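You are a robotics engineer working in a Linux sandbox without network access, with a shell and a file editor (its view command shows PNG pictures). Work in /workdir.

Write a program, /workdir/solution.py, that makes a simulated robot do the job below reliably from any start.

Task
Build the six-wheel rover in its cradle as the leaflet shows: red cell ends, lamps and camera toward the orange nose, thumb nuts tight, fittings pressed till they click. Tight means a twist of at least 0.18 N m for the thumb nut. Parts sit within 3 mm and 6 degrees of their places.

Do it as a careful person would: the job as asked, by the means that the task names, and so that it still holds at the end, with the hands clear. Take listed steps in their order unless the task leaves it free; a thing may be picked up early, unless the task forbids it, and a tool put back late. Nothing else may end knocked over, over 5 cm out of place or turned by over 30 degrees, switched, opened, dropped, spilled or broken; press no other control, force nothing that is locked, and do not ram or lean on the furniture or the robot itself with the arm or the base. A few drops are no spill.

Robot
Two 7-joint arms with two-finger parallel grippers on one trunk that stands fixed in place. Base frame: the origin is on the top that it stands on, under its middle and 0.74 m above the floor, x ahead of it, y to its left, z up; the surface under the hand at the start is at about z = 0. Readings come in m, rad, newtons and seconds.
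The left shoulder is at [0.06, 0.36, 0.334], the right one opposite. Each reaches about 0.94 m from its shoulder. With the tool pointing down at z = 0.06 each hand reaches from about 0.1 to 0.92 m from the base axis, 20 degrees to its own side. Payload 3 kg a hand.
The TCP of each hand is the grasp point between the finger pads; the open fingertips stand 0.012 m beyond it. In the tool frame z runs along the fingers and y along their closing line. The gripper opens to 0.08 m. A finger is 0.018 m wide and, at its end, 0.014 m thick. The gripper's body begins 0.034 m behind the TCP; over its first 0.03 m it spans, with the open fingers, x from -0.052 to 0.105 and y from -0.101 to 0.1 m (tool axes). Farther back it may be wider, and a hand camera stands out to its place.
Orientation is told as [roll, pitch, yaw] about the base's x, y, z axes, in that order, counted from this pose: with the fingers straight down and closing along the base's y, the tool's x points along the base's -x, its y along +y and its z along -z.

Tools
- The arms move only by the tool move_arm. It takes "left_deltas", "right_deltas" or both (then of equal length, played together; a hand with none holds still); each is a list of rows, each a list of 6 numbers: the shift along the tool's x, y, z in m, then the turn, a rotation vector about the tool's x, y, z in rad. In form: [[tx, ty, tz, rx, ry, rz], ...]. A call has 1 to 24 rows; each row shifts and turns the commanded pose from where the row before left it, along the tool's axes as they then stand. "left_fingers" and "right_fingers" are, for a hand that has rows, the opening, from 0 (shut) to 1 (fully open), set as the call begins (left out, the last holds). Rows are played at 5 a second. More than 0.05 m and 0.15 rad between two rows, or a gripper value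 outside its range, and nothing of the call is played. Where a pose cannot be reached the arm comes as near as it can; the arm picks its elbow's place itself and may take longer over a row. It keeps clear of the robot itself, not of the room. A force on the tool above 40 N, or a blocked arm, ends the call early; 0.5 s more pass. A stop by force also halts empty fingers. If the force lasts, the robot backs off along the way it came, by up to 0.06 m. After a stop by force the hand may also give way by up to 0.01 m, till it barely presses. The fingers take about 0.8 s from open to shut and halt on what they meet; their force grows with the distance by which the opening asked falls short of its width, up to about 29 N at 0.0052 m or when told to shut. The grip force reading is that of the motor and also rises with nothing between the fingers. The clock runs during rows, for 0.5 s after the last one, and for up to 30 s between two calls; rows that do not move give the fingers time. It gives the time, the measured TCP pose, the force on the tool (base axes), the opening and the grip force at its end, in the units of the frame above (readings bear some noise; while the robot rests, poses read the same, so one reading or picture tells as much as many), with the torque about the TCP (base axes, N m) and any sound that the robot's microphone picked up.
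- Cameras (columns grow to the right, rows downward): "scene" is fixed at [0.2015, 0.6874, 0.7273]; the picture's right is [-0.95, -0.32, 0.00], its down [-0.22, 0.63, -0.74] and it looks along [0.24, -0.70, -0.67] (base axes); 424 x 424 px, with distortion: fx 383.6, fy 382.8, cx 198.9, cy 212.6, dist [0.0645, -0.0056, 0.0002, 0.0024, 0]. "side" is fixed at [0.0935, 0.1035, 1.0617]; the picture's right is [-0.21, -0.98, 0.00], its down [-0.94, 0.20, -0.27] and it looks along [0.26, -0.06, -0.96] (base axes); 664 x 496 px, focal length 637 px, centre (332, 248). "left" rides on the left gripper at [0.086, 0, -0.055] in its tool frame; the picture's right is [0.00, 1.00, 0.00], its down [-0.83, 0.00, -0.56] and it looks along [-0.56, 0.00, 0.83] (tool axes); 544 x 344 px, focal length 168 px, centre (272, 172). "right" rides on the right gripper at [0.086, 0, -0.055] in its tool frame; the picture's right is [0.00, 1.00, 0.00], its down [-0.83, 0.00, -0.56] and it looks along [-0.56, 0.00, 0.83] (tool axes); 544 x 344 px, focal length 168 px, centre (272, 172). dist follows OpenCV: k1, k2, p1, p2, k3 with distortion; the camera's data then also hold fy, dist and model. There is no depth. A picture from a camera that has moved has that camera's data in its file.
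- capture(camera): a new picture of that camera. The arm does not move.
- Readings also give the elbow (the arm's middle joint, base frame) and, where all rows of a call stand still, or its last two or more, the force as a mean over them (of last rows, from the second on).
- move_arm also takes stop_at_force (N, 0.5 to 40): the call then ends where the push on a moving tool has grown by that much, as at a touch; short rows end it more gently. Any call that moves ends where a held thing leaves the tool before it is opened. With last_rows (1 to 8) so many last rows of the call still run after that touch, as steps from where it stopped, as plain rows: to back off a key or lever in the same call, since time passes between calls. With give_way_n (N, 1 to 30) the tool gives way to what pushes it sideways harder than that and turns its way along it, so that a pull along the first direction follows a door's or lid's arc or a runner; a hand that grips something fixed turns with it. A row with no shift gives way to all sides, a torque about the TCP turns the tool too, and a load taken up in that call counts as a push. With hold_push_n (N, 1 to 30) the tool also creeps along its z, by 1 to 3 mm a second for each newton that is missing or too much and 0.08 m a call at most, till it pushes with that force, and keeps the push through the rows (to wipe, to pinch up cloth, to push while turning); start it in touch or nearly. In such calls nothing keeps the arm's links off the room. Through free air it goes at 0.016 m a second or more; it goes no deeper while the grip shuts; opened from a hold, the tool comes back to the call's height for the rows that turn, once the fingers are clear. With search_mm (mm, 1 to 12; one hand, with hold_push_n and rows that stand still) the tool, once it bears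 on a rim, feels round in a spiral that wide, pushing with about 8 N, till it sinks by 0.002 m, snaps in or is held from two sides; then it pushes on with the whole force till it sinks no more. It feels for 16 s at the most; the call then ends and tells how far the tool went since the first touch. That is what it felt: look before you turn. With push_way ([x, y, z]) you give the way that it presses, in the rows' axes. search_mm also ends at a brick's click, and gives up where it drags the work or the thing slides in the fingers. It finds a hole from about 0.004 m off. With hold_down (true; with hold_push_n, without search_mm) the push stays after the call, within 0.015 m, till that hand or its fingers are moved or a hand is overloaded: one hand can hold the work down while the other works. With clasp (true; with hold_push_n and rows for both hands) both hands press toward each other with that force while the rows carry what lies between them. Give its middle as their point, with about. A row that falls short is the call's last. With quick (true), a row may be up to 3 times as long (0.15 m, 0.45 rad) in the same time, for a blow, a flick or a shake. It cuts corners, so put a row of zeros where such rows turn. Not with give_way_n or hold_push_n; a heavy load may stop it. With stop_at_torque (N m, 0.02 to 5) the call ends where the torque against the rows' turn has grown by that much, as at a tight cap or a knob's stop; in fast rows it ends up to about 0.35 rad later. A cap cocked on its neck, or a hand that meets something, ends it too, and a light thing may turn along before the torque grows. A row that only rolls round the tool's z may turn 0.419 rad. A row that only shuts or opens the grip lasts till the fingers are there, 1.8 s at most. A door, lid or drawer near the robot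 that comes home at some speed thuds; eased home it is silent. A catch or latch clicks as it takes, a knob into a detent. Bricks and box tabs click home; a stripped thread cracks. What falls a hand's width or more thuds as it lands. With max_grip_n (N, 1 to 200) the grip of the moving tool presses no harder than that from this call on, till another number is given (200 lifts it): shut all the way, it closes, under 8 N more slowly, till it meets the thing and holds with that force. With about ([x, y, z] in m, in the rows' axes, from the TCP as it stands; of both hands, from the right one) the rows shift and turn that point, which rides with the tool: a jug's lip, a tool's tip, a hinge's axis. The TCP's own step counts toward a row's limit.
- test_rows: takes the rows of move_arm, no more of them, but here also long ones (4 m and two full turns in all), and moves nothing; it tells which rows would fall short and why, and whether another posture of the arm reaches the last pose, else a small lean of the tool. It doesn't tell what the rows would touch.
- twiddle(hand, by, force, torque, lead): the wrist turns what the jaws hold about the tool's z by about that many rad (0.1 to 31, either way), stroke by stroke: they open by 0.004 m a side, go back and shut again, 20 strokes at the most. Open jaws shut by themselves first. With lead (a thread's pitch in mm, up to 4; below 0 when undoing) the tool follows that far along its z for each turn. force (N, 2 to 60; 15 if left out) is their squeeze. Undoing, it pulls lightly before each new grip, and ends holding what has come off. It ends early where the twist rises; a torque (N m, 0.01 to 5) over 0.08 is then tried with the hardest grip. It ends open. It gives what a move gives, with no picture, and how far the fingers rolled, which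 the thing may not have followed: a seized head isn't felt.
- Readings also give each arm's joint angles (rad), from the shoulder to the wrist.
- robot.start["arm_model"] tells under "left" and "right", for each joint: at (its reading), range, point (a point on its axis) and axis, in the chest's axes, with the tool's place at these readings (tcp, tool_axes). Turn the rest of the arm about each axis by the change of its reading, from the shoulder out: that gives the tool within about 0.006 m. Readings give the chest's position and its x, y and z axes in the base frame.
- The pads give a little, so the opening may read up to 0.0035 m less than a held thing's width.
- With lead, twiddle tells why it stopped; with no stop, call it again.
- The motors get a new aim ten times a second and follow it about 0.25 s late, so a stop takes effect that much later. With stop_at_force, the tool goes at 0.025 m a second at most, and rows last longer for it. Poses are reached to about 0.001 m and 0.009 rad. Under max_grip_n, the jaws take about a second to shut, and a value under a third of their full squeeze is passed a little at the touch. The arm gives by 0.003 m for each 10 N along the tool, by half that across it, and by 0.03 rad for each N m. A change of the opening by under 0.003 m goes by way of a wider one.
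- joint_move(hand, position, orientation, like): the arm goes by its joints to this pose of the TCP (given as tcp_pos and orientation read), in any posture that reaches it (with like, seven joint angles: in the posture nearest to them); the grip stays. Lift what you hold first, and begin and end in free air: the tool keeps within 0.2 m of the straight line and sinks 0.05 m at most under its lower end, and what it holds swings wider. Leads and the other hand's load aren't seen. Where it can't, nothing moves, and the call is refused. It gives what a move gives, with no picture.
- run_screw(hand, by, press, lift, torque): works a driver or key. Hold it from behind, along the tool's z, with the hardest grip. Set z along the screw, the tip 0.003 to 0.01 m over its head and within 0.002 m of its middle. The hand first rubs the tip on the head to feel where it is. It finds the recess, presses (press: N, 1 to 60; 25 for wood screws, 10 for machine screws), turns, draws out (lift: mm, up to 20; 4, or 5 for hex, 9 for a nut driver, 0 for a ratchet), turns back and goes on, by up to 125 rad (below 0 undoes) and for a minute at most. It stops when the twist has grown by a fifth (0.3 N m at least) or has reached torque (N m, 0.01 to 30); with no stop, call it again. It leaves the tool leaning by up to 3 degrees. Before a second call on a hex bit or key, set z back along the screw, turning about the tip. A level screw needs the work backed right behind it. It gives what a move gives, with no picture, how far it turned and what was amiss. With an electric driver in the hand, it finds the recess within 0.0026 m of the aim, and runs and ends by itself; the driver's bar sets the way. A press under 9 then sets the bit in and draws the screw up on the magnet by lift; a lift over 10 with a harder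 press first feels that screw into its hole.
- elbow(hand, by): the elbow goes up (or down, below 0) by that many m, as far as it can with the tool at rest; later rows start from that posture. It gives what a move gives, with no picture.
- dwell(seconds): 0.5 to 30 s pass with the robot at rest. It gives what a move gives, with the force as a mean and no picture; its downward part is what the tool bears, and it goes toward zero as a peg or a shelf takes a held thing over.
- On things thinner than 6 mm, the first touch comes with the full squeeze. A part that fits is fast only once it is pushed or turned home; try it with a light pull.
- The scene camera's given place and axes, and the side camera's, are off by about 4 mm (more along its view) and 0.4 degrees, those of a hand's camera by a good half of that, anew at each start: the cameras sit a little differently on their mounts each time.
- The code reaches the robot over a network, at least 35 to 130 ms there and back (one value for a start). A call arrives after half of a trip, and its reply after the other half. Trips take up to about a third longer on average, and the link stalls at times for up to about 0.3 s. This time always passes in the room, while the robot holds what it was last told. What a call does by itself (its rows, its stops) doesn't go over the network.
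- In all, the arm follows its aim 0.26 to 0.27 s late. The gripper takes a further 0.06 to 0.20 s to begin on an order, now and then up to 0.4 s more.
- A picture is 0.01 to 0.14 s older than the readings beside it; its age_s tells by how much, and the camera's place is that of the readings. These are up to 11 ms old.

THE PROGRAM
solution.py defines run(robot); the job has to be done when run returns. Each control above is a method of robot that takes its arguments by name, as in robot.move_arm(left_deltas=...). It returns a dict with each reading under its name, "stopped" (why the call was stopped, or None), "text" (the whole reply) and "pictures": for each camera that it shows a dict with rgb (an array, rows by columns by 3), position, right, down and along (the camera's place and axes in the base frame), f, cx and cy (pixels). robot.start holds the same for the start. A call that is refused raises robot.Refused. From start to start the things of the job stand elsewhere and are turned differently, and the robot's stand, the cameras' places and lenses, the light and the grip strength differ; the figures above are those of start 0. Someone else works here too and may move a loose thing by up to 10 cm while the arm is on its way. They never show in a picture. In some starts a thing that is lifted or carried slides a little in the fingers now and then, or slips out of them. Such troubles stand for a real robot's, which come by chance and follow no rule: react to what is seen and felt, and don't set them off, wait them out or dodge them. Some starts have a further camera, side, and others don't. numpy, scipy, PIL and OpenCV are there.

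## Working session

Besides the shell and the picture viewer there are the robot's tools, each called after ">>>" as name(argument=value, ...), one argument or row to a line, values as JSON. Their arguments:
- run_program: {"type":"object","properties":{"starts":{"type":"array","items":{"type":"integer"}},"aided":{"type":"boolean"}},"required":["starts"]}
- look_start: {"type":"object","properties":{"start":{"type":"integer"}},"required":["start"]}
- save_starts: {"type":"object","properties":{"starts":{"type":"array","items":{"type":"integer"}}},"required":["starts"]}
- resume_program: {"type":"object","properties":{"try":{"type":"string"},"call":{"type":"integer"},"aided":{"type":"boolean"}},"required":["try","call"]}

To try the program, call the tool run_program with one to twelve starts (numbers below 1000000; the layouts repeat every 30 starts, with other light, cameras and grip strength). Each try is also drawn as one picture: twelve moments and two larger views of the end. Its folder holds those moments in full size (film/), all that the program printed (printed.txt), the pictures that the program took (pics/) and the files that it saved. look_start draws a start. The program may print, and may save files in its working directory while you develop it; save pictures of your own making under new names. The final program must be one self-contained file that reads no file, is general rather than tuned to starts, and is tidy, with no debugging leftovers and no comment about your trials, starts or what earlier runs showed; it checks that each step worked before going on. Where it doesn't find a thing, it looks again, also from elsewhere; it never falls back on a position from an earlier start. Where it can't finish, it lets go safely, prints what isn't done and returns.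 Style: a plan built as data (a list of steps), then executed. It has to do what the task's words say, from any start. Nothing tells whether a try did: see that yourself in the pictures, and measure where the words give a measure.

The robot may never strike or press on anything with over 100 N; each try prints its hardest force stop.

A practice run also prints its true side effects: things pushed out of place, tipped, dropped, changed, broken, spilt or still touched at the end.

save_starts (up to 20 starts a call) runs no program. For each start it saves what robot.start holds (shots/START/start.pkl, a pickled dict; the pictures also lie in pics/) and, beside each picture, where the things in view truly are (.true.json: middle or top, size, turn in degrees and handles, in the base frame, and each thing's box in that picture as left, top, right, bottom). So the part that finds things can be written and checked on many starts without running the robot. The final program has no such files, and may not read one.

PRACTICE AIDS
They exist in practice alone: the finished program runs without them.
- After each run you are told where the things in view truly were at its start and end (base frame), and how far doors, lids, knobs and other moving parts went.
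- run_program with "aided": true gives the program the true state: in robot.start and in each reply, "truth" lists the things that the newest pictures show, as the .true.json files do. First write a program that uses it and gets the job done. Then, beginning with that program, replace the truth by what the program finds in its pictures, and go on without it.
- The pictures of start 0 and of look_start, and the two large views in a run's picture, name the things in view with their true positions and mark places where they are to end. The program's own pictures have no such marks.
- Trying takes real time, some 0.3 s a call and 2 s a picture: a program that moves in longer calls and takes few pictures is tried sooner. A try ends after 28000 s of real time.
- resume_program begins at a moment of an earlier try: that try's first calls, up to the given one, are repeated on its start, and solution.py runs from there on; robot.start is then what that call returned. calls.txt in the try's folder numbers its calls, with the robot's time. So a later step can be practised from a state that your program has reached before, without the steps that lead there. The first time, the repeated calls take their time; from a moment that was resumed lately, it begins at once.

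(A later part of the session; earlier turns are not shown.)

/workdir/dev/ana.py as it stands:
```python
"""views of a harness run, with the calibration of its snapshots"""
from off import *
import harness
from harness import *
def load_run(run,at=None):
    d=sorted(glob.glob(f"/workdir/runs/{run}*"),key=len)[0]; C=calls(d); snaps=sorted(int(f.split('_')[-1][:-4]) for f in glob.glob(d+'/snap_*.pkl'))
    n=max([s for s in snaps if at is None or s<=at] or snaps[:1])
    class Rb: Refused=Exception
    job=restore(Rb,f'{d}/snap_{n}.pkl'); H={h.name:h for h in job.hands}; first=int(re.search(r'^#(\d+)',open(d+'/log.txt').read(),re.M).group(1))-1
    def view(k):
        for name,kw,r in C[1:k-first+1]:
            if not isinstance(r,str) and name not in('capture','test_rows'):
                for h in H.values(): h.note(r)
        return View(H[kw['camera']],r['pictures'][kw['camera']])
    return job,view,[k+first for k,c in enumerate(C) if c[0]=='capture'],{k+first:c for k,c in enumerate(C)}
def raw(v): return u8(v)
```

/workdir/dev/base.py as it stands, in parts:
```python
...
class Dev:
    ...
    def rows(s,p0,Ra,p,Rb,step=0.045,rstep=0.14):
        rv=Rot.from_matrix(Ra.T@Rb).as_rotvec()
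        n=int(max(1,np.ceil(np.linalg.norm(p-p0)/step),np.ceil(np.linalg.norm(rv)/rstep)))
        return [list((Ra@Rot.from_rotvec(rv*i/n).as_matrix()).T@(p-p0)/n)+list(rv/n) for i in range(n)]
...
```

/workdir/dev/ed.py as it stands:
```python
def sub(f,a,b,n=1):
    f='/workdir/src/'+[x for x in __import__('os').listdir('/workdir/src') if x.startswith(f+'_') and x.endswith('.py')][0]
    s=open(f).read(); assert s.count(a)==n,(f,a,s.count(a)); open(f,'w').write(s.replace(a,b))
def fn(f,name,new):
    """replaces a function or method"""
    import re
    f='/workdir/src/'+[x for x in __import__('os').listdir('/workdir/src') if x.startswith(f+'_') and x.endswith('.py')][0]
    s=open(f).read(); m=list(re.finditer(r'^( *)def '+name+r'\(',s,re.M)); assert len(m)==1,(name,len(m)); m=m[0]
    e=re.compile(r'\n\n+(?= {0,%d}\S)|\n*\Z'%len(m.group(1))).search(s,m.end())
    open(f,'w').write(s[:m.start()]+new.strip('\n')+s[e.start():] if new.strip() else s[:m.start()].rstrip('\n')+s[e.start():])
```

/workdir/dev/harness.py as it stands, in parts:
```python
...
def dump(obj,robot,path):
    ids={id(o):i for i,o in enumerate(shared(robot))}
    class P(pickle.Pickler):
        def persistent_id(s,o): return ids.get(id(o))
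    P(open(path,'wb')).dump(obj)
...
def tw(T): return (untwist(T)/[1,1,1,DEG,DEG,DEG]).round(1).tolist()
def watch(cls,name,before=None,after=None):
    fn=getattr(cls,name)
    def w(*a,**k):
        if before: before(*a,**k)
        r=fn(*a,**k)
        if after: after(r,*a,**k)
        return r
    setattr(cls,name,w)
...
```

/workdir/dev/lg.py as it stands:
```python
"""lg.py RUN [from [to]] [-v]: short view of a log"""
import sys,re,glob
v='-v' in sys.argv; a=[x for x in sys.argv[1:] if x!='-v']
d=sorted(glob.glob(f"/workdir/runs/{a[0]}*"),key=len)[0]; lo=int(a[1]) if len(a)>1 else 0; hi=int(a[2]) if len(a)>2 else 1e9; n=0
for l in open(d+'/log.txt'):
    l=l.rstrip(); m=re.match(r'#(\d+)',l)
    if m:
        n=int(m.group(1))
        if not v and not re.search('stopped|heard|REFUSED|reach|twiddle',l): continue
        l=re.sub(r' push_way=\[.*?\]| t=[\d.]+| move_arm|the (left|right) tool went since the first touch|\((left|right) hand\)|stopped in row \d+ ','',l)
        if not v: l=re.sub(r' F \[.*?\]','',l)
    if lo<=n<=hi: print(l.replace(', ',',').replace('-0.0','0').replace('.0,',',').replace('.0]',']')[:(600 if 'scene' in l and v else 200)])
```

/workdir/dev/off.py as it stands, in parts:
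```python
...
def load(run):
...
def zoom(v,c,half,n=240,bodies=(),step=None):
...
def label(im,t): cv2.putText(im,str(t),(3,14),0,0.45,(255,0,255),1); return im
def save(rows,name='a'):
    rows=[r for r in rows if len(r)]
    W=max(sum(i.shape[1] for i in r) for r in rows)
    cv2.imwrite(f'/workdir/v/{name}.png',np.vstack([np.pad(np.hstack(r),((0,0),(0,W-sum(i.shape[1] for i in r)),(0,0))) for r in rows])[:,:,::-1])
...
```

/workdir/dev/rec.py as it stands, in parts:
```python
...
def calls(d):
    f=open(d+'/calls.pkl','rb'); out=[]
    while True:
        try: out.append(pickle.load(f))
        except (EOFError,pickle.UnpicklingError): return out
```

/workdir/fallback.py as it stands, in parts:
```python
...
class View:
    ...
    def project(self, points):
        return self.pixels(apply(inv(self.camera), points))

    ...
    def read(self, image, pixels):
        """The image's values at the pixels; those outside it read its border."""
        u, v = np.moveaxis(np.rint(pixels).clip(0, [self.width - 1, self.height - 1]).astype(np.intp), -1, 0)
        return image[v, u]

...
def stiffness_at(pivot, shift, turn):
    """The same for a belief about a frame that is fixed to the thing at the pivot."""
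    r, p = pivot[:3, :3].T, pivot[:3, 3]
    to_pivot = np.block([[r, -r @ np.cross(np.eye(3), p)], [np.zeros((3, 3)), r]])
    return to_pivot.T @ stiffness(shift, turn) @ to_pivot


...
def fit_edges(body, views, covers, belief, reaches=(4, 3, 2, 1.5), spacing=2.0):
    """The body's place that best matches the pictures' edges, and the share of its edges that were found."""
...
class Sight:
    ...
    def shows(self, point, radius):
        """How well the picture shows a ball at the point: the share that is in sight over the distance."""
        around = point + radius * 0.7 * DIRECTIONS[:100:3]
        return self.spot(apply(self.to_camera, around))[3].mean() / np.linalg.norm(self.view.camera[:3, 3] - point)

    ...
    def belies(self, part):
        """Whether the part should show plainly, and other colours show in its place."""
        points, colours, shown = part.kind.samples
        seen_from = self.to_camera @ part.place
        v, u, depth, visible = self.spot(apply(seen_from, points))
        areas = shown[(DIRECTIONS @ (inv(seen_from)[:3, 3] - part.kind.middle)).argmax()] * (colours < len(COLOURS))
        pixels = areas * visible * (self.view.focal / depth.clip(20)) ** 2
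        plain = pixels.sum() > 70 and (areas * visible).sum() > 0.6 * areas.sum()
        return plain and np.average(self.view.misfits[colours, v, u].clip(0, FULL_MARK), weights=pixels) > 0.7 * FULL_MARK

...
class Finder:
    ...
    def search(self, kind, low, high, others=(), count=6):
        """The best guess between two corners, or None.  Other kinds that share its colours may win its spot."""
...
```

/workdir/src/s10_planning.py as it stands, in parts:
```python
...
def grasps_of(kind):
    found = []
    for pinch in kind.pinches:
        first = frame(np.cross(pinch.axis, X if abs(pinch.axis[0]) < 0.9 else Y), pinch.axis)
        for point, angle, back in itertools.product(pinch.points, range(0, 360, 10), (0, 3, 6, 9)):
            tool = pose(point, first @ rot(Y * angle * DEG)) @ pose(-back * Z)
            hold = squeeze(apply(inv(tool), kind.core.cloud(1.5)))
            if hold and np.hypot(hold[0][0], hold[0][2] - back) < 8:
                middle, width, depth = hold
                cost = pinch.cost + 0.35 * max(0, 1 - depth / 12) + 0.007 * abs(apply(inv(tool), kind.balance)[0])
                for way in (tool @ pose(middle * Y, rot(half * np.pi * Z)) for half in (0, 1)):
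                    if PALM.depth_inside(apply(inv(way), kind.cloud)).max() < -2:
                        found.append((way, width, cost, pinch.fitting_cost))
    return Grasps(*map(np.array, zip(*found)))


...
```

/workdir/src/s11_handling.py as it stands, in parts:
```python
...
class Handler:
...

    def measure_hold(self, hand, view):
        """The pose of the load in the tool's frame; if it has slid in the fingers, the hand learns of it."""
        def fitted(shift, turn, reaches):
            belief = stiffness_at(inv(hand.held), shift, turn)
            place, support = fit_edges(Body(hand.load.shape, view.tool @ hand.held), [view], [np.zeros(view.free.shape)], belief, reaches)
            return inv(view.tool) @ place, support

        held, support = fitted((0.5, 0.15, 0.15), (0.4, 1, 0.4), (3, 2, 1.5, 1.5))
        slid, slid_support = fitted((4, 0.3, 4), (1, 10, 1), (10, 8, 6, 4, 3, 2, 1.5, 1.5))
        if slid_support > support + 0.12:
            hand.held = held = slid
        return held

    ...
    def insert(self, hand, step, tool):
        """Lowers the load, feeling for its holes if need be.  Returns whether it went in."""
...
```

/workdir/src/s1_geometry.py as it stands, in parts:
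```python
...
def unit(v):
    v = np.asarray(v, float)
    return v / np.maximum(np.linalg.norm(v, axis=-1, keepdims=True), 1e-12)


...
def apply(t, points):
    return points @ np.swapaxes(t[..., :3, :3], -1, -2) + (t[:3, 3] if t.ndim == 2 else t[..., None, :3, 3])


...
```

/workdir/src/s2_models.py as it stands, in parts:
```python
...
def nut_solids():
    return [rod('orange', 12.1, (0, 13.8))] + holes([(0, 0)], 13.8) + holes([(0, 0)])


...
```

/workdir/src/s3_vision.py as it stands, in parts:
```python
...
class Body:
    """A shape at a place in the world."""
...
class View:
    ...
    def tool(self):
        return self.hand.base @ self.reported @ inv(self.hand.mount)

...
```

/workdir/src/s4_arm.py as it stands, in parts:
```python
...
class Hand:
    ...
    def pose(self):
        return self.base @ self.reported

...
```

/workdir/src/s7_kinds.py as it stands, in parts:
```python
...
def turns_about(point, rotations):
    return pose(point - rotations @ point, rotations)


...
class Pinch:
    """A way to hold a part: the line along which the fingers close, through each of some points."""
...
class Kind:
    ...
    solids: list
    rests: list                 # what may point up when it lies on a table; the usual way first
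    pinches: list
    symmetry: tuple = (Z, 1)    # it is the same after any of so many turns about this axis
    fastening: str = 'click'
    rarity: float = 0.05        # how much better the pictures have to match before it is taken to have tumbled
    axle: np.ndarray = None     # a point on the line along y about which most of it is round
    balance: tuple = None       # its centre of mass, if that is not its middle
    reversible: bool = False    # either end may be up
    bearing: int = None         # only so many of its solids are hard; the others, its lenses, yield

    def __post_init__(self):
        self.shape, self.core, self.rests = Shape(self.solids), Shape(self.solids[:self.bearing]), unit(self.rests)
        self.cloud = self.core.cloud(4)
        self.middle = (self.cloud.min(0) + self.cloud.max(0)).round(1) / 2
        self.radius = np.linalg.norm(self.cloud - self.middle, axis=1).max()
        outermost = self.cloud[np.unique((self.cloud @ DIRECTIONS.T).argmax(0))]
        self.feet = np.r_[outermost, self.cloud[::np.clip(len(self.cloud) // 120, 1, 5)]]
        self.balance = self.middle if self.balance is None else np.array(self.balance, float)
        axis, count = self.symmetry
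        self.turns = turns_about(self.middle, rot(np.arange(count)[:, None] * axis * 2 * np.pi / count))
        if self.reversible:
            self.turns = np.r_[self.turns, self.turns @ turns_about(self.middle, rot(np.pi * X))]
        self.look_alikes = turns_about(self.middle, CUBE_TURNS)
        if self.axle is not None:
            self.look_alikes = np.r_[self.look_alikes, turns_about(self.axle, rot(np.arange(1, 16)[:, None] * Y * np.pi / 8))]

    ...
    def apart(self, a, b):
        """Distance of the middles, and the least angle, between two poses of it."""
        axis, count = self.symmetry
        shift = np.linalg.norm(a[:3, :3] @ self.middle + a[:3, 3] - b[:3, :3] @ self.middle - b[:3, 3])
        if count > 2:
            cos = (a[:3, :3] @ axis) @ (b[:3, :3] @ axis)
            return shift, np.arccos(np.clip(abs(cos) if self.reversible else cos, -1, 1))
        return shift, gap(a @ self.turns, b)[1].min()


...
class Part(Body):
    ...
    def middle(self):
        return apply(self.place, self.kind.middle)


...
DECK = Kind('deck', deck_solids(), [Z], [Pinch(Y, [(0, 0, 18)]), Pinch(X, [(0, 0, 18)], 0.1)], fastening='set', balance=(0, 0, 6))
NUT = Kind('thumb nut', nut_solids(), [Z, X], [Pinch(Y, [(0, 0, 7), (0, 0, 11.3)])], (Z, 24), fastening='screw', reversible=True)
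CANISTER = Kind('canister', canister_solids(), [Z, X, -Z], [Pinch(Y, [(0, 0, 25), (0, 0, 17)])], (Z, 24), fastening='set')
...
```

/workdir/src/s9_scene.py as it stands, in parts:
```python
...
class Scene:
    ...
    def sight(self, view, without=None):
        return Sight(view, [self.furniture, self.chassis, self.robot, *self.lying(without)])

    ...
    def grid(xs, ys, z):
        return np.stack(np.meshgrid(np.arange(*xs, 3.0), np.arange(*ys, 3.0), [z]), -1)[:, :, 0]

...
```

```bash
cd /workdir && python dev/lg.py 035_start2 505 556 | grep -v "guess" | cut -c1-170; python dev/lg.py 035_start9 694 714 -v | cut -c1-170
```

```text
> take thumb nut left c=0.23 tilt 2 w=24.2 g=[0,0,14] at [-310,75,11] up [03 01  1.  ]
  fit take sup 0.79 [-0.3,0,0,0,0,0]
> offer left c=0.18 tilt 0 w=24.2 g=[-1,0,15] at [-97,0,67] up [0. 0. 1.]
  fit fitted sup 0.67 [-0.6,0,-0.1,0,-1,0]
  fit fitted sup 0.80 [4.4,0.1,-3.3,0.1,-0.5,0]
  fit measure_rover sup 0.74 [1.1,-1,0.1,0,0,-0.1]
  fit fitted sup 0.76 [0,0,0,0,0,0]
  fit fitted sup 0.79 [0.5,0.1,-0.3,0,0.3,0]
  fit measure_rover sup 0.69 [0.1,-0.1,0,0,0,0]
> insert from [-0.4 -0.5 18.9]
#520 left=10 stop_at_force=7.0 -> [352.8,148.5,94.6] op 23.8 : force
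  rel [-0.2  0.2 15.5] F [-0.4 -0.1  0.3] T [01  0.01  0.01]
#521 left=5 hold_push_n=10.0 search_mm=4 -> [350.4,146.6,88.5] op 24.2 : [0026,0021,006] | : it sank and bears again,or is held from two sides; the commanded pose is now 
  rel [ 1.7 -2.2  9.4] F [1.6 1.3 0.2] T [ 0.03 01  0.  ]
#522 left=5 hold_push_n=10.0 search_mm=4 -> [350.4,146.7,88.4] op 24.0 : [0,0.0001,0001] | : it sank and bears again,or is held from two sides; the commanded pose is now 
  rel [ 1.6 -2.2  9.3] F [ 1.4 -0.1  0. ] T [02 02  0.02]
!! In step 7,thumb nut at x = -96 mm: the thumb nut cannot be brought to its seat in this hold.
== #523 step 7,thumb nut at x = -96 mm cpu 96
> put left c=1.92 tilt 21 w=24.2 g=[4,0,12] at [-317,145,14] up [ 0.36 -0.    0.93]
  route via 1
  fit fitted sup 0.73 [0,0,0,0,0.3,0]
  fit fitted sup 0.78 [0,0,0.1,0.1,1,0]
#528 left=2 stop_at_force=3 -> [495.4,365.8,26.6] op 23.8 : force
> take thumb nut left c=0.48 tilt 1 w=24.2 g=[0,0,14] at [-322,148,10] up [-0.    0.02  1.  ]
  fit take sup 0.78 [-0.4,0,0,0,0,0.1]
> offer left c=0.17 tilt 0 w=24.2 g=[-1,0,15] at [-96,0,67] up [0. 0. 1.]
  route via 1
  fit fitted sup 0.45 [-1.2,0,-0.2,0,-0.5,0]
  fit fitted sup 0.79 [4.1,0.2,-4,0.2,1.8,0]
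  fit measure_rover sup 0.75 [0.1,0,0,0,0,0.2]
  fit fitted sup 0.74 [0,0,0,0.1,0,0]
  fit fitted sup 0.72 [0.3,0.1,-0.2,0.3,0.2,0.1]
  fit measure_rover sup 0.66 [0,0,0,0,0,0]
> insert from [ 1.  -0.4 16.2]
#549 left=9 stop_at_force=7.0 -> [354.4,149,93.5] op 23.9 : force
  rel [ 0.3  1.  15.3] F [-0.   1.3  1.2] T [02 -0.    0.02]
#550 left=5 hold_push_n=10.0 search_mm=4 -> [350.7,147.5,87] op 23.7 : [0036,0017,006] | : it sank and bears again,or is held from two sides; the commanded pose is now th
  rel [ 1.8 -2.7  8.8] F [0.8 1.1 1.4] T [04  0.02  0.02]
#551 left=5 hold_push_n=10.0 search_mm=4 -> [350.5,147.6,87] op 23.7 : [0002,0,0] | : it sank and bears again,or is held from two sides; the commanded pose is now the mea
  rel [ 1.7 -2.9  8.8] F [1.3 0.2 0.8] T [ 0.01 03 01]
!! In step 7,thumb nut at x = -96 mm: the thumb nut cannot be brought to its seat in this hold.
== #552 step 7,thumb nut at x = -96 mm cpu 99
> put left c=2.02 tilt 22 w=24.2 g=[-5,0,11] at [-317,145,14] up [-0.36 -0.    0.93]
  route via 1
  fit fitted sup 0.81 [-0.1,0,0,0,0.6,0]
  fit fitted sup 0.88 [-0.6,0,0.3,0.1,1.1,0]
#694 joint_move  -> [148.7,18.3,119] F [-0.4,0.2,0] op 29.6
#695 right=1 stop_at_force=8.0 -> [150.6,17.8,106.9] F [-0.2,0.2,0.3] op 29.6
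#696 pic 185 right
  fit take sup 0.82 [0.3,-0.8,0,0,0,-1.6]
#697 right=2 stop_at_force=5.0 -> [148.6,17.2,61.4] F [-0.2,-1.1,0.3] op 29.6
#698 right=1 f=0.0 -> [148.6,17.2,61.5] F [0.7,0.4,0.5] op 11.6
#699 right=1 stop_at_force=16.0 -> [148.9,16.7,85.9] F [-0.7,0.3,-1] op 11.6
> offer right c=0.08 tilt 0 w=11.4 g=[-1,0,61] at [62,28,67] up [0. 0. 1.]
#700 right=3 -> [148.2,17.7,140.1] F [0.7,0.2,0.4] op 11.6
  route via 1
#701 joint_move  -> [261.4,21.8,183] F [-0.8,-0.2,-0.5] op 11.6
#702 joint_move  -> [378,-11.6,187.5] F [0.6,0.4,0.5] op 11.6
#703 right=1 stop_at_force=8.0 -> [378,-12.2,167.3] F [0.6,-0.2,0.4] op 11.6
#704 pic 186 right
  fit fitted sup 0.53 [-0.2,0,0,0.2,-0.9,0]
  fit fitted sup 0.56 [1.4,-0.1,0.9,0.3,0.7,-0.1]
  fit measure_rover sup 0.78 [-0.1,0.4,0,0,0,-0.4]
#705 right=1 stop_at_force=8.0 -> [377.4,-11.9,147.3] F [0.1,-0.3,1.2] op 11.6 : force
#706 right=1 stop_at_force=8.0 -> [378.1,-13.2,167] F [0.2,0.4,-0.3] op 11.6
!! In step 9,mast at x = 62 mm: the right hand did not arrive (stopped in row 1 (right hand): the force on the tool changed by as much as was asked; the commanded pose no
== #706 step 9,mast at x = 62 mm cpu 133
> put right c=0.05 tilt 0 w=11.4 g=[-1,0,61] at [249,105,10] up [0. 0. 1.]
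#707 right=2 -> [379.1,-13.1,188.2] F [0.5,0.6,-0.4] op 11.6
#708 joint_move  -> [455.6,-199.2,139.4] F [-0.6,1.1,-1.3] op 11.6
#709 right=3 -> [454.6,-201.1,91.7] F [0.1,-0.1,0.3] op 11.6
#710 pic 187 right
  fit fitted sup 0.71 [0.1,0,0,0.1,0,0]
  fit fitted sup 0.69 [2.1,0,2.2,0.1,-1.2,0.1]
#711 right=2 stop_at_force=3 -> [456.5,-199.3,82.3] F [-0.4,-0.8,0.9] op 11.6 : force
#712 right=1 stop_at_force=16.0 -> [455.2,-199,106.4] F [-0.2,0.2,0.4] op 11.6
!! In step 9,mast at x = 62 mm: something is in the way where the mast was to be put down.
== #712 step 9,mast at x = 62 mm cpu 133
> put right c=0.00 tilt 0 w=11.4 g=[-1,0,61] at [249,105,10] up [0. 0. 1.]
#713 right=2 -> [455.2,-198.9,140.1] F [-0.9,-0.3,0.1] op 11.6
#714 joint_move  -> [455.2,-198.9,139.7] F [0.4,0.7,-1] op 11.6
```

```bash
cd /workdir/dev && cat > /tmp/w6.py <<'E'
import sys; sys.path.insert(0,'/workdir/dev')
from ana import *
def held_at(run,k):
    """nominal hold from the log"""
    job,view,pics,C=load_run(run,k); return job,view,pics
job,view,pics=held_at('035_start9',706); h=[h for h in job.hands if h.load][0]; rows=[[],[]]
for k in (704,710):
    v=view(k)
    for d in (0,10):
        B=Body(h.load.shape,v.tool@pose(d*Z)@h.held); rows[0].append(label(zoom(v,apply(v.tool,np.array([0,0,20.])),60,280,[B],2.5),f'{k} {d}'))
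job,view,pics=held_at('035_start2',523); h=[h for h in job.hands if h.load][0]; print(tw(h.held))
for k in [k for k in pics if 510<k<520][-2:]+[k for k in pics if 543<k<549][-2:]:
    v=view(k); B=Body(h.load.shape,v.tool@pose((-4.4,0,3.3))@h.held); rows[1].append(label(zoom(v,apply(v.tool,np.array([0,0,5.])),25,280,[B],1.5),k))
save(rows)
E
python /tmp/w6.py; sed -n 88,182p ../src/s3_vision.py
```

```text
[3.5, 0.1, 11.7, 0.0, 179.7, 0.1]
        return nearness, index

    def edges_of(self, body, cover, spacing):
        """The body's edges that should show: points, tangents (in its frame) and weights.

        cover is the inverse depth of whatever else may stand in front of it."""
        shape, eye = body.shape, inv(body.place) @ self.camera
        origin = eye[:3, 3]
        step = spacing * np.linalg.norm(origin - shape.centres, axis=1).clip(60).mean() / self.focal
        points, tangents, owner = shape.outline(origin, step)
        pixels, depth = self.pixels(apply(inv(eye), points))
        keep = np.nonzero((depth > 20) & self.read(self.free, pixels) & (self.read(cover, pixels) * (depth - 4) < 1))[0]
        away = points[keep] - origin
        keep = keep[shape.cast(origin, unit(away))[0] > np.linalg.norm(away, axis=1) - 0.8]
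        points, tangents, owner, pixels = points[keep], tangents[keep], owner[keep], pixels[keep]
        across = self.across(inv(eye), points, tangents)
        sides = [shape.cast(origin, self.rays(pixels + s * across) @ eye[:3, :3].T)[1:] for s in (-2.5, -1.2, 1.2, 2.5)]
        colours = np.array([s.colour for s in shape.solids] + ['none'])
        far_a, near_a, near_b, far_b = (colours[solid] for solid, _ in sides)
        crease = (sides[1][1] * sides[2][1]).sum(1) < 0.5
        keep = (((sides[1][0] == owner) | (sides[2][0] == owner)) & ((near_a != near_b) | crease)
                & (far_a == near_a) & (far_b == near_b))
        return points[keep], tangents[keep], np.where(near_a != near_b, 1.0, 0.5)[keep]

    def across(self, to_camera, points, tangents):
        along = unit(self.pixels(apply(to_camera, points + 0.1 * tangents))[0] - self.pixels(apply(to_camera, points))[0])
        return np.c_[-along[:, 1], along[:, 0]]

    def edge_rows(self, to_camera, edges, reach):
        """For each edge point: how it moves with the camera's seat (6) and with the thing (6), how far off
        the picture's edge lies, how clear that is, and its weight."""
        points, tangents, weights = edges
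        seen = apply(to_camera, points)
        (pixels, depth), across = self.pixels(seen), self.across(to_camera, points, tangents)
        slope = np.c_[across, -(across * seen[:, :2]).sum(1) / depth] * (self.focal / depth)[:, None]
        own = slope @ to_camera[:3, :3]
        miss, clear = self.nearest_edge(pixels, across, reach)
        return np.c_[-slope, np.cross(slope, seen), own, np.cross(points, own), miss, clear, weights]

    def nearest_edge(self, pixels, across, reach):
        """How far across from each pixel the picture has an edge, and how clear that edge is (0 to 1)."""
        steps = np.arange(-reach - 1.5, reach + 1.6, 0.5)
        grid = pixels[:, None] + steps[:, None] * across[:, None]
        profile = 0
        for aside in (-0.8, 0, 0.8):
            at = (grid + aside * np.c_[across[:, 1], -across[:, 0]][:, None]).astype(np.float32)
            profile = profile + cv2.remap(self.rgb, at[..., 0], at[..., 1], cv2.INTER_CUBIC) / 3
        profile = profile.clip(1, 255)
        level = profile.mean((1, 2), keepdims=True)
        light = level * (profile / level) ** 2.2 / 2.2
        slope, steps = np.linalg.norm(light[:, 4:] - light[:, :-4], axis=2), steps[2:-2]
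        peak = (slope[:, 1:-1] > slope[:, 2:]) & (slope[:, 1:-1] >= slope[:, :-2])
        merit = peak * slope[:, 1:-1] ** 0.7 * np.exp(-0.5 * (steps[1:-1] / (0.6 * reach)) ** 2)
        row, best = np.arange(len(pixels)), merit.argmax(1) + 1
        a, b, c = (slope[row, best + k] for k in (-1, 0, 1))
        return (steps[best] + 0.25 * (a - c) / np.minimum(a - 2 * b + c, -1e-6),
                (merit.max(1) > 0) * np.clip((b - 4) / 20, 0, 1))


def stiffness(shift, turn):
    """The weight of a belief that a pose is right within so many mm and degrees."""
    return np.diag(1 / np.r_[np.broadcast_to(shift, 3), np.broadcast_to(turn, 3) * DEG] ** 2)


def stiffness_at(pivot, shift, turn):
    """The same for a belief about a frame that is fixed to the thing at the pivot."""
    r, p = pivot[:3, :3].T, pivot[:3, 3]
    to_pivot = np.block([[r, -r @ np.cross(np.eye(3), p)], [np.zeros((3, 3)), r]])
    return to_pivot.T @ stiffness(shift, turn) @ to_pivot


def robust_step(rows, prior, drift, reach):
    """The correction that fits most of the measured edges, and the share of them that it fits."""
    jacobian, (miss, clear, weights) = rows[:, :-3], rows[:, -3:].T
    step = np.zeros(len(prior))
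    for width in (0.8, 0.6, 0.4, 0.3, 0.3):
        w = clear * weights / (1 + ((miss - jacobian @ step) / (width * reach)) ** 2) ** 2
        step = np.linalg.solve(jacobian.T @ (jacobian * w[:, None]) + prior, jacobian.T @ (w * miss) - prior @ drift)
    return step, np.average((np.abs(miss - jacobian @ step) < 0.7) * np.minimum(1, 4 * clear), weights=weights)


def fit_edges(body, views, covers, belief, reaches=(4, 3, 2, 1.5), spacing=2.0):
    """The body's place that best matches the pictures' edges, and the share of its edges that were found."""
    place, support, edges, drawn_at = body.place, 0.0, None, None
    for reach in reaches:
        if drawn_at is None or np.any(np.array(gap(drawn_at, place)) > (2, 0.06)):
            edges, drawn_at = [v.edges_of(Body(body.shape, place), c, spacing) for v, c in zip(views, covers)], place
        rows = [v.edge_rows(inv(v.camera) @ place, e, reach)[:, 6:] for v, e in zip(views, edges) if len(e[0])]
        if not rows:
            break
        step, support = robust_step(np.concatenate(rows), belief, untwist(inv(body.place) @ place), reach)
        place = place @ twist(step)
    return place, support
```

View /workdir/v/a.png

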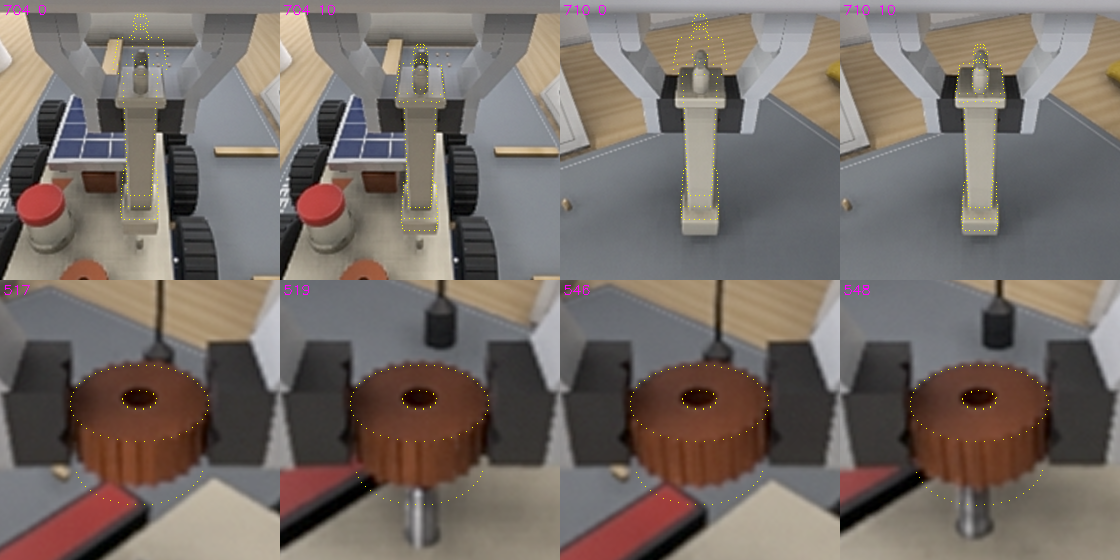

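```bash
cd /workdir/dev && cat > /tmp/w7.py <<'E'
import sys; sys.path.insert(0,'/workdir/dev')
from ana import *
ims=[]
for run in ('035_start2','035_start10','035_start13','035_start15'):
    job,view,pics,C=load_run(run,60); nuts=[p for p in job.scene.parts if p.kind is NUT]
    L=open(glob.glob(f'/workdir/runs/{run}')[0]+'/log.txt').read(); end=int(re.search(r'== #(\d+) step 7',L).group(1))+12
    best=[]
    for k in [k for k in pics if k<end][::2]:
        v=view(k)
        for n in nuts:
            d=n.middle-v.eye; D=np.linalg.norm(d); el=np.arcsin(-d[2]/D); uv,z=v.project(n.middle[None])
            if z[0]>30 and 20<uv[0,0]<520 and 20<uv[0,1]<250 and job.scene.sight(v,n).shows(n.middle,12)*D>0.95: best.append((np.cos(el)**3/z[0],k,n,v))
    for s,k,n,v in sorted(best,key=lambda b:-b[0])[:3]: ims.append(label(zoom(v,n.middle,22,180,[n],2.5),f'{run[-2:]} {k}'))
grid(ims,6)
E
python /tmp/w7.py
```

```text
(no output)
```

View /workdir/v/a.png

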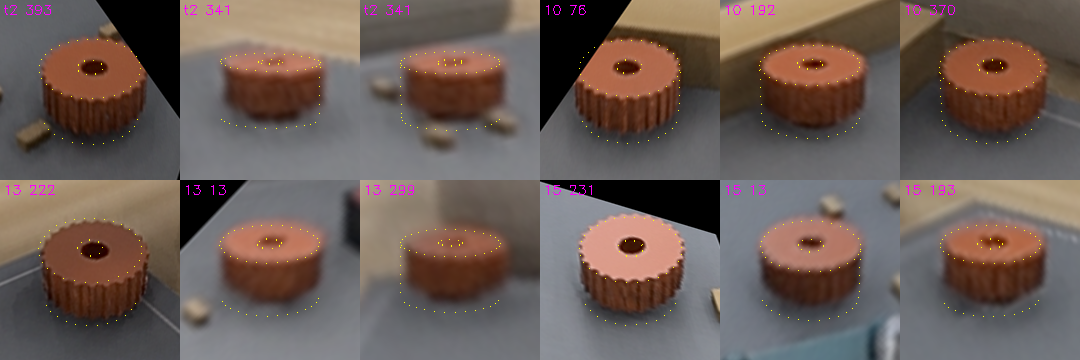

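```bash
cd /workdir/dev && cat rec.py | head -60; grep -o '"name": "thumb nut"[^}]*' ../shots/0/pics/000_side.true.json | head -1; python -c "
import json;print([t for t in json.load(open('/workdir/shots/0/pics/000_side.true.json'))['things'] if t['name']=='thumb nut'][0])"
```

```text
"""development recorder: logs every call with its reply"""
import pickle,time,os,sys,numpy as np
STD=('left_','right_','chest','time_s','left joints','right joints')
def extra(r): return ' | '.join(l for l in r['text'].split('\n') if not l.startswith(STD+('stops so far',))).replace('the force on the tool changed by as much as was asked; the commanded pose now lies on the row\'s line, as far along as the tool got','force')
class Rec:
    def __init__(s,robot,verbose=True):
        s.robot=robot; s.start=robot.start; s.Refused=robot.Refused; s.f=open('calls.pkl','wb'); s.n=0; s.npic=0; s.log=open('log.txt','w',buffering=1); s.t0=time.time(); s.t=0
        pickle.dump(('start',{},robot.start),s.f)
    def say(s,*a): print(*a,file=s.log)
    def __getattr__(s,name):
        fn=getattr(s.robot,name)
        def call(**kw):
            s.n+=1
            try: r=fn(**kw)
            except s.Refused as e:
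                pickle.dump((name,kw,str(e)),s.f); s.say(f'#{s.n} {name} REFUSED',e); raise
            pickle.dump((name,kw,r),s.f); s.f.flush(); s.last=r
            if name=='capture': s.say(f'#{s.n} pic {s.npic}',kw['camera']); s.npic+=1; return r
            if name=='test_rows': s.say(f'#{s.n} test',r['text'][:200].replace('\n',' | ')); return r
            s.t=r['time_s']; h=kw.get('hand') or ('left' if 'left_deltas' in kw else 'right' if 'right_deltas' in kw else getattr(s,'h','left')); s.h=h
            o=' '.join(f'{k}={len(v) if k.endswith("deltas") else np.round(v,3).tolist()}' for k,v in kw.items() if k not in('hand','like','position','orientation'))
            s.say(f'#{s.n} t={r["time_s"]} {name} {o.replace("_deltas","").replace(h+"_fingers","f")} ->',np.round(np.array(r[h+'_tcp_pos'])*1000,1).tolist(),'F',r[h+'_ft_force'],'op %.1f'%(1000*r[h+'_opening']),extra(r))
            return r
        return call
def calls(d):
    f=open(d+'/calls.pkl','rb'); out=[]
    while True:
        try: out.append(pickle.load(f))
        except (EOFError,pickle.UnpicklingError): return out
"name": "thumb nut", "centre": [0.471, 0.34, 0.017], "size": [0.025, 0.025, 0.014], "yaw": -23.0, "tilt": 0, "foot_top_z": [0.01, 0.024], "box": [147, 221, 163, 237]
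{'name': 'thumb nut', 'centre': [0.471, 0.34, 0.017], 'size': [0.025, 0.025, 0.014], 'yaw': -23.0, 'tilt': 0, 'foot_top_z': [0.01, 0.024], 'box': [147, 221, 163, 237]}
```

```bash
cd /workdir/dev && mkdir -p /workdir/v/holds && cat > replay.py <<'E'
"""replays recorded runs through the present code, dumping the inputs of measure_hold"""
from harness import *
import copy
class Play:
    class Refused(Exception): pass
    def __init__(s,d): s.C=calls(d); s.start=s.C[0][2]; s.n=0
    def __getattr__(s,name):
        def call(**kw):
            s.n+=1; n,k,r=s.C[s.n]; assert n==name,(s.n,n,name)
            if isinstance(r,str): raise s.Refused(r)
            return r
        return call
out=[]
def grab(s,hand,view):
    v=copy.copy(view); v.hand=copy.copy(hand); v.hand.robot=v.hand.load=None; v.misfits=None
    out.append(dict(n=rb.n,kind=hand.load.kind.name,view=v,held=hand.held.copy(),width=hand.width,who=sys._getframe(2).f_code.co_name))
watch(Handler,'measure_hold',before=grab)
for run in sys.argv[1:]:
    out.clear(); rb=Play('/workdir/runs/'+run); builtins.print,p=(lambda *a:None),print
    try: s12_job.run(rb)
    except Exception as e: p(run,'ERR',repr(e))
    builtins.print=p; p(run,rb.n,len(rb.C),len(out),flush=True); pickle.dump(out,open(f'/workdir/v/holds/{run}.pkl','wb'))
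E
(python replay.py 035_start2 035_start20 035_start10 035_start0 > /tmp/r1.txt 2>&1 & python replay.py 035_start9 035_start12 035_start13 035_start15 > /tmp/r2.txt 2>&1; wait); cat /tmp/r1.txt /tmp/r2.txt; du -sh /workdir/v/holds; df -h /workdir | tail -1
```

```text
035_start2 731 732 53
035_start20 894 895 54
035_start10 715 716 50
035_start0 497 498 21
035_start9 798 799 49
035_start12 671 672 47
035_start13 560 561 47
035_start15 565 566 42
260M	/workdir/v/holds
/dev/vda        252G  6.2G   76G   8% /
```

```bash
cd /workdir && cat > /tmp/e5.py <<'E'
import sys; sys.path.insert(0,'/workdir/dev')
from ed import *
sub('s2',"return [rod('orange', 12.1, (0, 13.8))] +","return [rod('orange', 12.2, (4, 13.8)), rod('orange', 7, (0, 4))] +")
sub('s7',"""[Z, X], [Pinch(Y, [(0, 0, 7), (0, 0, 11.3)])], (Z, 24), fastening='screw', reversible=True)""","""[Z, X, -Z], [Pinch(Y, [(0, 0, 9), (0, 0, 11.3), (0, 0, 6.5)])], (Z, 24), fastening='screw', balance=(0, 0, 8))""")
sub('s7',"""    reversible: bool = False    # either end may be up
""","")
sub('s7',"""        if self.reversible:
            self.turns = np.r_[self.turns, self.turns @ turns_about(self.middle, rot(np.pi * X))]
""","")
sub('s7',"""            cos = (a[:3, :3] @ axis) @ (b[:3, :3] @ axis)
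            return shift, np.arccos(np.clip(abs(cos) if self.reversible else cos, -1, 1))""","""            return shift, np.arccos(np.clip((a[:3, :3] @ axis) @ (b[:3, :3] @ axis), -1, 1))""")
sub('s10',"0.35 * max(0, 1 - depth / 12) +","0.7 * max(0, 1 - depth / 12) ** 2 +")
sub('s8',"pixels.sum() > 70","pixels.sum() > 140")
E
python /tmp/e5.py; cat > /tmp/w8.py <<'E'
import sys; sys.path.insert(0,'/workdir/dev')
from ana import *
K={k.name:k for k in CONTENTS}
def fitted(kind,view,held,shift,turn,reaches):
    place,support=fit_edges(Body(kind.shape,view.tool@held),[view],[np.zeros(view.free.shape)],stiffness_at(inv(held),shift,turn),reaches)
    return inv(view.tool)@place,support
res=[]
for f in sys.argv[2:]:
  for s in pickle.load(open(f'/workdir/v/holds/035_start{f}.pkl','rb')):
    kind,view,held=K[s['kind']],s['view'],s['held']; t=time.time()
    if kind is NUT and held[2,2]>0: held=held@turns_about(kind.middle,rot(np.pi*X))
    h0,s0=fitted(kind,view,held,(0.5,.15,.15),(.4,1,.4),(3,2,1.5,1.5))
    down=unit(-view.tool[2,:3]*(1,0,1)); alts=[]
    for d in (2,5,8,11,14,17,20,-3):
        h,sp=fitted(kind,view,pose(d*down)@held,(1.2,.2,1.2),(.6,5,.6),(4,3,2,1.5,1.5)); alts.append((sp,d,tw(h@inv(held))))
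    b=max(alts); res.append((f,s['n'],s['kind'],s['who'],s0,b[0],b[1],b[2],[a[0] for a in alts],time.time()-t))
pickle.dump(res,open(f'/tmp/hold{sys.argv[1]}.pkl','wb'))
E
cd dev; (python /tmp/w8.py a 2 20 10 0 & python /tmp/w8.py b 9 12 13 15; wait); python - <<'E'
import pickle,numpy as np,collections
R=pickle.load(open('/tmp/holda.pkl','rb'))+pickle.load(open('/tmp/holdb.pkl','rb'))
print(len(R),np.mean([r[-1] for r in R]))
D=collections.defaultdict(list)
for r in R: D[r[2].split()[-1]].append((r[4],r[5]-r[4]))
for k,v in D.items(): v=np.array(v); print(k,len(v),np.percentile(v[:,0],(0,25,50,100)).round(2),np.percentile(v[:,1],(50,75,90,100)).round(2))
for r in R:
    if r[5]-r[4]>0.09: print(*r[:4],'%.2f %.2f'%r[4:6],r[6],r[7],np.round(r[8],2))
E
```

```text
363 0.07128510396342633
cell 41 [0.21 0.78 0.83 0.97] [0.02 0.06 0.16 0.66]
wheel 122 [0.35 0.66 0.79 1.  ] [0.02 0.07 0.13 0.29]
mast 23 [0.5  0.7  0.73 0.84] [0.03 0.05 0.11 0.29]
bar 21 [0.44 0.83 0.91 1.  ] [0.03 0.07 0.1  0.5 ]
bumper 20 [0.84 0.91 0.97 1.  ] [0.   0.   0.03 0.07]
deck 14 [0.45 0.67 0.7  0.76] [0.   0.   0.05 0.27]
nut 43 [0.65 0.81 0.85 0.96] [0.04 0.07 0.12 0.22]
canister 17 [0.59 0.75 0.83 0.94] [0.06 0.17 0.2  0.22]
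panel 16 [0.43 0.65 0.76 0.88] [0.   0.12 0.27 0.37]
dish 16 [0.41 0.57 0.62 0.88] [0.04 0.11 0.16 0.2 ]
whip 16 [0.53 0.57 0.68 0.83] [0.04 0.11 0.17 0.25]
camera 14 [0.55 0.79 0.88 0.98] [0.   0.02 0.17 0.45]
2 274 yellow wheel offer 0.61 0.80 -3 [-1.0, 0.1, -1.1, -0.8, 2.7, -0.1] [0.79 0.75 0.34 0.33 0.32 0.27 0.21 0.8 ]
2 341 yellow wheel put_down 0.63 0.76 -3 [-0.0, -0.1, -1.0, 0.5, 2.0, -0.7] [0.71 0.38 0.33 0.31 0.28 0.32 0.3  0.76]
2 517 thumb nut offer 0.79 0.91 -3 [1.0, 0.0, -1.3, 0.0, -1.1, -0.0] [0.87 0.26 0.42 0.47 0.28 0.36 0.33 0.91]
2 527 thumb nut put_down 0.70 0.83 2 [-0.7, 0.0, 0.5, 0.0, 1.5, 0.0] [0.83 0.23 0.24 0.3  0.32 0.2  0.13 0.27]
2 546 thumb nut offer 0.69 0.81 -3 [0.4, 0.1, -1.8, 0.1, 1.0, 0.0] [0.28 0.33 0.37 0.35 0.33 0.36 0.29 0.81]
2 648 dish offer 0.55 0.66 2 [1.5, 0.0, -0.5, -0.1, -0.9, 0.0] [0.66 0.56 0.27 0.32 0.39 0.3  0.35 0.6 ]
2 671 whip offer 0.54 0.65 -3 [-0.1, 0.0, -3.5, -0.1, 2.8, -0.0] [0.48 0.46 0.48 0.49 0.46 0.51 0.46 0.65]
20 160 cell put_down 0.86 0.98 2 [-1.3, -0.0, 0.9, 0.1, -0.6, 0.1] [0.98 0.4  0.38 0.34 0.32 0.39 0.43 0.6 ]
20 251 blue wheel offer 0.50 0.67 2 [1.3, 0.0, 0.0, -0.2, -0.9, 0.4] [0.67 0.42 0.24 0.32 0.32 0.35 0.32 0.6 ]
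20 477 yellow wheel put_down 0.70 0.86 -3 [3.0, 0.2, -2.7, -0.6, -2.9, 0.9] [0.67 0.51 0.47 0.44 0.45 0.43 0.37 0.86]
20 498 yellow wheel offer 0.61 0.74 -3 [-0.3, -0.0, -1.7, 0.3, 0.8, -0.3] [0.44 0.44 0.34 0.3  0.26 0.22 0.19 0.74]
20 730 canister put_down 0.59 0.81 -3 [-0.1, 0.1, -1.1, 0.0, 1.6, -0.1] [0.71 0.29 0.2  0.22 0.19 0.31 0.25 0.81]
20 755 canister offer 0.68 0.88 2 [0.9, -0.0, 0.1, -0.1, 2.1, 0.1] [0.88 0.66 0.58 0.45 0.37 0.37 0.4  0.46]
20 779 solar panel offer 0.45 0.82 5 [2.0, 0.4, 1.8, -1.0, -0.1, -0.5] [0.79 0.82 0.52 0.2  0.34 0.31 0.2  0.47]
20 809 dish offer 0.69 0.85 -3 [0.6, -0.1, -1.6, 0.4, 3.8, 0.0] [0.67 0.46 0.42 0.39 0.39 0.3  0.35 0.85]
10 87 cell put_down 0.81 0.97 -3 [-0.2, 0.0, -2.6, -0.1, -0.4, 0.0] [0.78 0.29 0.38 0.12 0.05 0.13 0.42 0.97]
10 171 blue wheel put_down 0.52 0.81 -3 [0.7, -0.3, -2.1, 0.1, 0.4, -0.1] [0.69 0.07 0.15 0.15 0.14 0.1  0.09 0.81]
10 190 blue wheel offer 0.53 0.75 -3 [1.6, -0.2, -2.1, 0.0, -3.4, -0.1] [0.59 0.15 0.21 0.26 0.22 0.25 0.21 0.75]
10 238 blue wheel offer 0.59 0.72 -3 [-1.5, -0.1, -1.2, 0.6, 4.0, -0.0] [0.59 0.34 0.27 0.28 0.23 0.27 0.3  0.72]
10 289 yellow wheel offer 0.77 0.89 -3 [0.5, -0.3, -2.1, -0.2, -3.9, -0.3] [0.89 0.68 0.47 0.49 0.27 0.34 0.29 0.89]
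10 314 yellow wheel put_down 0.53 0.70 -3 [1.5, -0.1, -1.6, 0.4, -0.6, 0.0] [0.62 0.36 0.3  0.33 0.37 0.34 0.31 0.7 ]
10 333 yellow wheel put_down 0.74 0.90 -3 [0.5, -0.4, -1.5, -0.0, -3.8, -0.4] [0.83 0.79 0.69 0.45 0.52 0.45 0.36 0.9 ]
10 551 thumb nut offer 0.73 0.85 -3 [0.8, -0.0, -1.6, 0.0, 0.9, 0.0] [0.26 0.33 0.38 0.42 0.27 0.36 0.35 0.85]
10 580 canister offer 0.79 0.97 -3 [0.8, -0.1, -1.2, 0.2, -0.1, 0.0] [0.92 0.52 0.61 0.33 0.45 0.39 0.52 0.97]
10 633 dish offer 0.41 0.57 11 [5.4, 0.1, 9.1, -0.2, 1.4, 0.1] [0.45 0.43 0.41 0.57 0.45 0.39 0.4  0.35]
10 653 whip offer 0.53 0.74 -3 [0.0, -0.0, -3.3, 0.3, 1.2, 0.0] [0.59 0.57 0.51 0.45 0.5  0.51 0.46 0.74]
0 87 cell offer 0.50 0.94 2 [0.2, 0.1, 1.7, -0.1, -0.7, -0.1] [0.94 0.73 0.19 0.31 0.36 0.45 0.35 0.41]
0 126 cell offer 0.65 0.84 -3 [0.1, 0.1, -2.1, -0.0, 0.2, -0.0] [0.77 0.27 0.33 0.3  0.34 0.4  0.23 0.84]
0 186 blue wheel offer 0.78 0.87 -3 [0.6, -0.1, -1.4, -0.1, 0.5, 0.0] [0.84 0.45 0.38 0.25 0.22 0.28 0.25 0.87]
9 186 yellow wheel put_down 0.59 0.76 -3 [1.2, -0.2, -1.9, 0.2, -0.9, -0.2] [0.38 0.26 0.19 0.24 0.15 0.19 0.18 0.76]
9 441 yellow wheel offer 0.50 0.62 -3 [1.6, -0.2, -3.1, 0.2, -2.5, -0.7] [0.51 0.29 0.3  0.29 0.32 0.32 0.3  0.62]
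9 607 canister offer 0.79 0.92 2 [-0.5, 0.0, 0.3, -0.0, -2.7, -0.0] [0.92 0.46 0.36 0.35 0.38 0.51 0.49 0.74]
9 609 canister offer 0.79 0.89 2 [-0.4, 0.0, 0.3, -0.1, -2.8, -0.0] [0.89 0.54 0.48 0.42 0.64 0.58 0.42 0.86]
9 632 solar panel offer 0.57 0.82 5 [1.0, -0.3, 3.0, 0.3, 1.1, -0.0] [0.72 0.82 0.65 0.27 0.35 0.35 0.27 0.52]
9 659 dish offer 0.68 0.78 2 [1.0, -0.0, 0.0, 0.0, -3.2, 0.0] [0.78 0.62 0.34 0.39 0.39 0.35 0.47 0.67]
9 681 whip offer 0.56 0.66 -3 [0.1, -0.0, -3.1, 0.2, 1.7, -0.0] [0.61 0.55 0.49 0.41 0.51 0.47 0.48 0.66]
9 704 mast offer 0.53 0.82 11 [1.0, -0.1, 11.2, 0.1, 0.9, -0.1] [0.62 0.57 0.8  0.82 0.72 0.64 0.56 0.5 ]
9 710 mast put_down 0.71 0.82 11 [1.1, -0.1, 11.6, -0.1, 0.7, -0.0] [0.69 0.69 0.7  0.82 0.77 0.58 0.61 0.63]
9 716 mast put_down 0.50 0.72 11 [0.7, -0.1, 11.7, -0.1, 1.1, 0.2] [0.56 0.57 0.61 0.72 0.69 0.6  0.48 0.49]
12 75 cell put_down 0.21 0.87 2 [-1.5, 0.1, 1.5, -0.1, -3.4, 0.0] [0.87 0.43 0.58 0.48 0.3  0.48 0.48 0.45]
12 160 cell offer 0.66 0.80 2 [-1.3, -0.0, 1.3, 0.1, -0.3, 0.0] [0.8  0.62 0.59 0.53 0.46 0.37 0.35 0.77]
12 205 blue wheel offer 0.71 0.86 2 [0.1, -0.0, 1.8, 0.1, 0.5, 0.1] [0.86 0.82 0.36 0.4  0.33 0.35 0.3  0.7 ]
12 248 blue wheel offer 0.84 0.93 -3 [1.0, -0.0, -1.7, 0.3, 0.8, -0.3] [0.87 0.84 0.43 0.42 0.46 0.32 0.36 0.93]
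12 250 blue wheel offer 0.81 0.91 -3 [1.2, -0.1, -1.8, 0.4, 0.5, -0.3] [0.81 0.82 0.54 0.43 0.44 0.33 0.4  0.91]
12 300 yellow wheel offer 0.82 0.94 2 [-0.1, 0.0, 1.5, -0.1, -2.3, 0.0] [0.94 0.48 0.28 0.25 0.27 0.3  0.34 0.75]
12 365 yellow wheel offer 0.50 0.70 -3 [1.5, -0.0, -2.9, 0.0, -1.4, -0.2] [0.56 0.26 0.27 0.35 0.32 0.32 0.29 0.7 ]
12 414 lamp bar offer 0.44 0.94 2 [-0.9, -0.0, 2.9, -0.1, -0.4, 0.1] [0.94 0.93 0.7  0.3  0.25 0.54 0.55 0.11]
12 436 deck offer 0.45 0.72 -3 [-0.1, 0.0, -1.4, 0.1, 0.1, -0.3] [0.47 0.36 0.23 0.23 0.24 0.29 0.27 0.72]
12 508 thumb nut offer 0.84 0.94 -3 [1.0, 0.1, -1.5, -0.1, 0.8, 0.0] [0.86 0.26 0.51 0.51 0.4  0.4  0.4  0.94]
12 510 thumb nut offer 0.65 0.87 -3 [1.7, 0.0, -1.6, 0.0, 2.4, -0.0] [0.62 0.39 0.45 0.55 0.45 0.38 0.42 0.87]
12 512 thumb nut offer 0.72 0.83 -3 [1.6, 0.0, -1.6, 0.0, 2.4, -0.0] [0.68 0.35 0.37 0.42 0.4  0.4  0.43 0.83]
12 538 canister offer 0.66 0.86 2 [-0.9, -0.1, 0.8, 0.3, -1.6, -0.0] [0.86 0.38 0.41 0.31 0.3  0.27 0.25 0.59]
12 566 solar panel offer 0.64 0.86 2 [3.3, 0.2, -0.0, 0.0, -0.6, -0.3] [0.86 0.85 0.5  0.42 0.33 0.35 0.34 0.5 ]
12 592 dish offer 0.43 0.63 -3 [-0.2, -0.0, -2.3, 0.0, 5.1, -0.0] [0.52 0.47 0.38 0.43 0.34 0.24 0.24 0.63]
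12 613 whip offer 0.70 0.81 -3 [0.2, -0.0, -2.6, 0.3, 1.9, 0.0] [0.65 0.63 0.44 0.47 0.52 0.55 0.55 0.81]
13 155 blue wheel offer 0.42 0.52 2 [1.1, 0.2, -0.3, -0.1, 1.5, 0.7] [0.52 0.13 0.16 0.2  0.17 0.24 0.15 0.31]
13 242 yellow wheel put_down 0.54 0.80 -3 [0.7, 0.1, -1.2, -0.0, -0.0, 0.1] [0.78 0.49 0.33 0.32 0.35 0.25 0.38 0.8 ]
13 261 yellow wheel offer 0.85 0.98 2 [-0.6, 0.1, -0.5, -0.2, 0.8, 0.1] [0.98 0.4  0.43 0.47 0.29 0.31 0.28 0.85]
13 312 lamp bar offer 0.88 0.98 -3 [0.2, -0.0, -0.5, -0.2, 1.9, 0.1] [0.87 0.29 0.45 0.48 0.49 0.38 0.39 0.98]
13 433 canister offer 0.70 0.88 2 [-1.3, 0.1, -0.4, -0.1, -0.2, 0.0] [0.88 0.32 0.49 0.5  0.32 0.38 0.52 0.81]
13 481 dish offer 0.59 0.70 -3 [1.2, -0.0, -2.2, -0.1, 0.4, 0.0] [0.6  0.42 0.26 0.29 0.29 0.26 0.33 0.7 ]
13 503 whip offer 0.57 0.70 -3 [0.1, -0.0, -3.1, -0.0, 1.8, -0.0] [0.53 0.54 0.51 0.38 0.47 0.44 0.44 0.7 ]
13 546 camera offer 0.64 0.82 -3 [1.2, -0.0, -1.2, -0.0, 2.3, 0.1] [0.78 0.31 0.18 0.23 0.32 0.17 0.44 0.82]
13 548 camera offer 0.81 0.96 2 [-0.2, 0.0, 0.2, 0.0, -2.0, -0.1] [0.96 0.29 0.21 0.3  0.32 0.27 0.49 0.9 ]
15 67 cell offer 0.66 0.88 2 [-0.3, 0.0, 2.2, -0.1, -3.8, 0.0] [0.88 0.51 0.44 0.32 0.33 0.44 0.23 0.51]
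15 333 lamp bar offer 0.83 0.93 -3 [-0.2, -0.0, -0.4, -0.2, 2.4, 0.2] [0.84 0.27 0.52 0.51 0.21 0.25 0.3  0.93]
15 408 thumb nut offer 0.89 0.99 -3 [1.2, 0.0, -1.2, -0.0, 0.9, 0.0] [0.91 0.22 0.42 0.4  0.38 0.39 0.42 0.99]
15 455 solar panel offer 0.43 0.72 -3 [1.0, -0.0, -2.1, 0.1, 0.6, 0.1] [0.59 0.34 0.51 0.39 0.19 0.22 0.26 0.72]
15 481 dish offer 0.59 0.71 -3 [0.0, 0.1, -2.0, -0.3, 3.3, 0.0] [0.61 0.32 0.21 0.22 0.23 0.23 0.18 0.71]
15 503 whip offer 0.60 0.84 -3 [-0.0, 0.0, -3.4, -0.3, 1.4, -0.0] [0.64 0.62 0.47 0.42 0.45 0.49 0.48 0.84]
15 552 camera offer 0.55 1.00 2 [0.0, 0.1, -0.7, -0.3, -3.8, 0.1] [1.   0.18 0.3  0.26 0.44 0.44 0.51 0.96]
```

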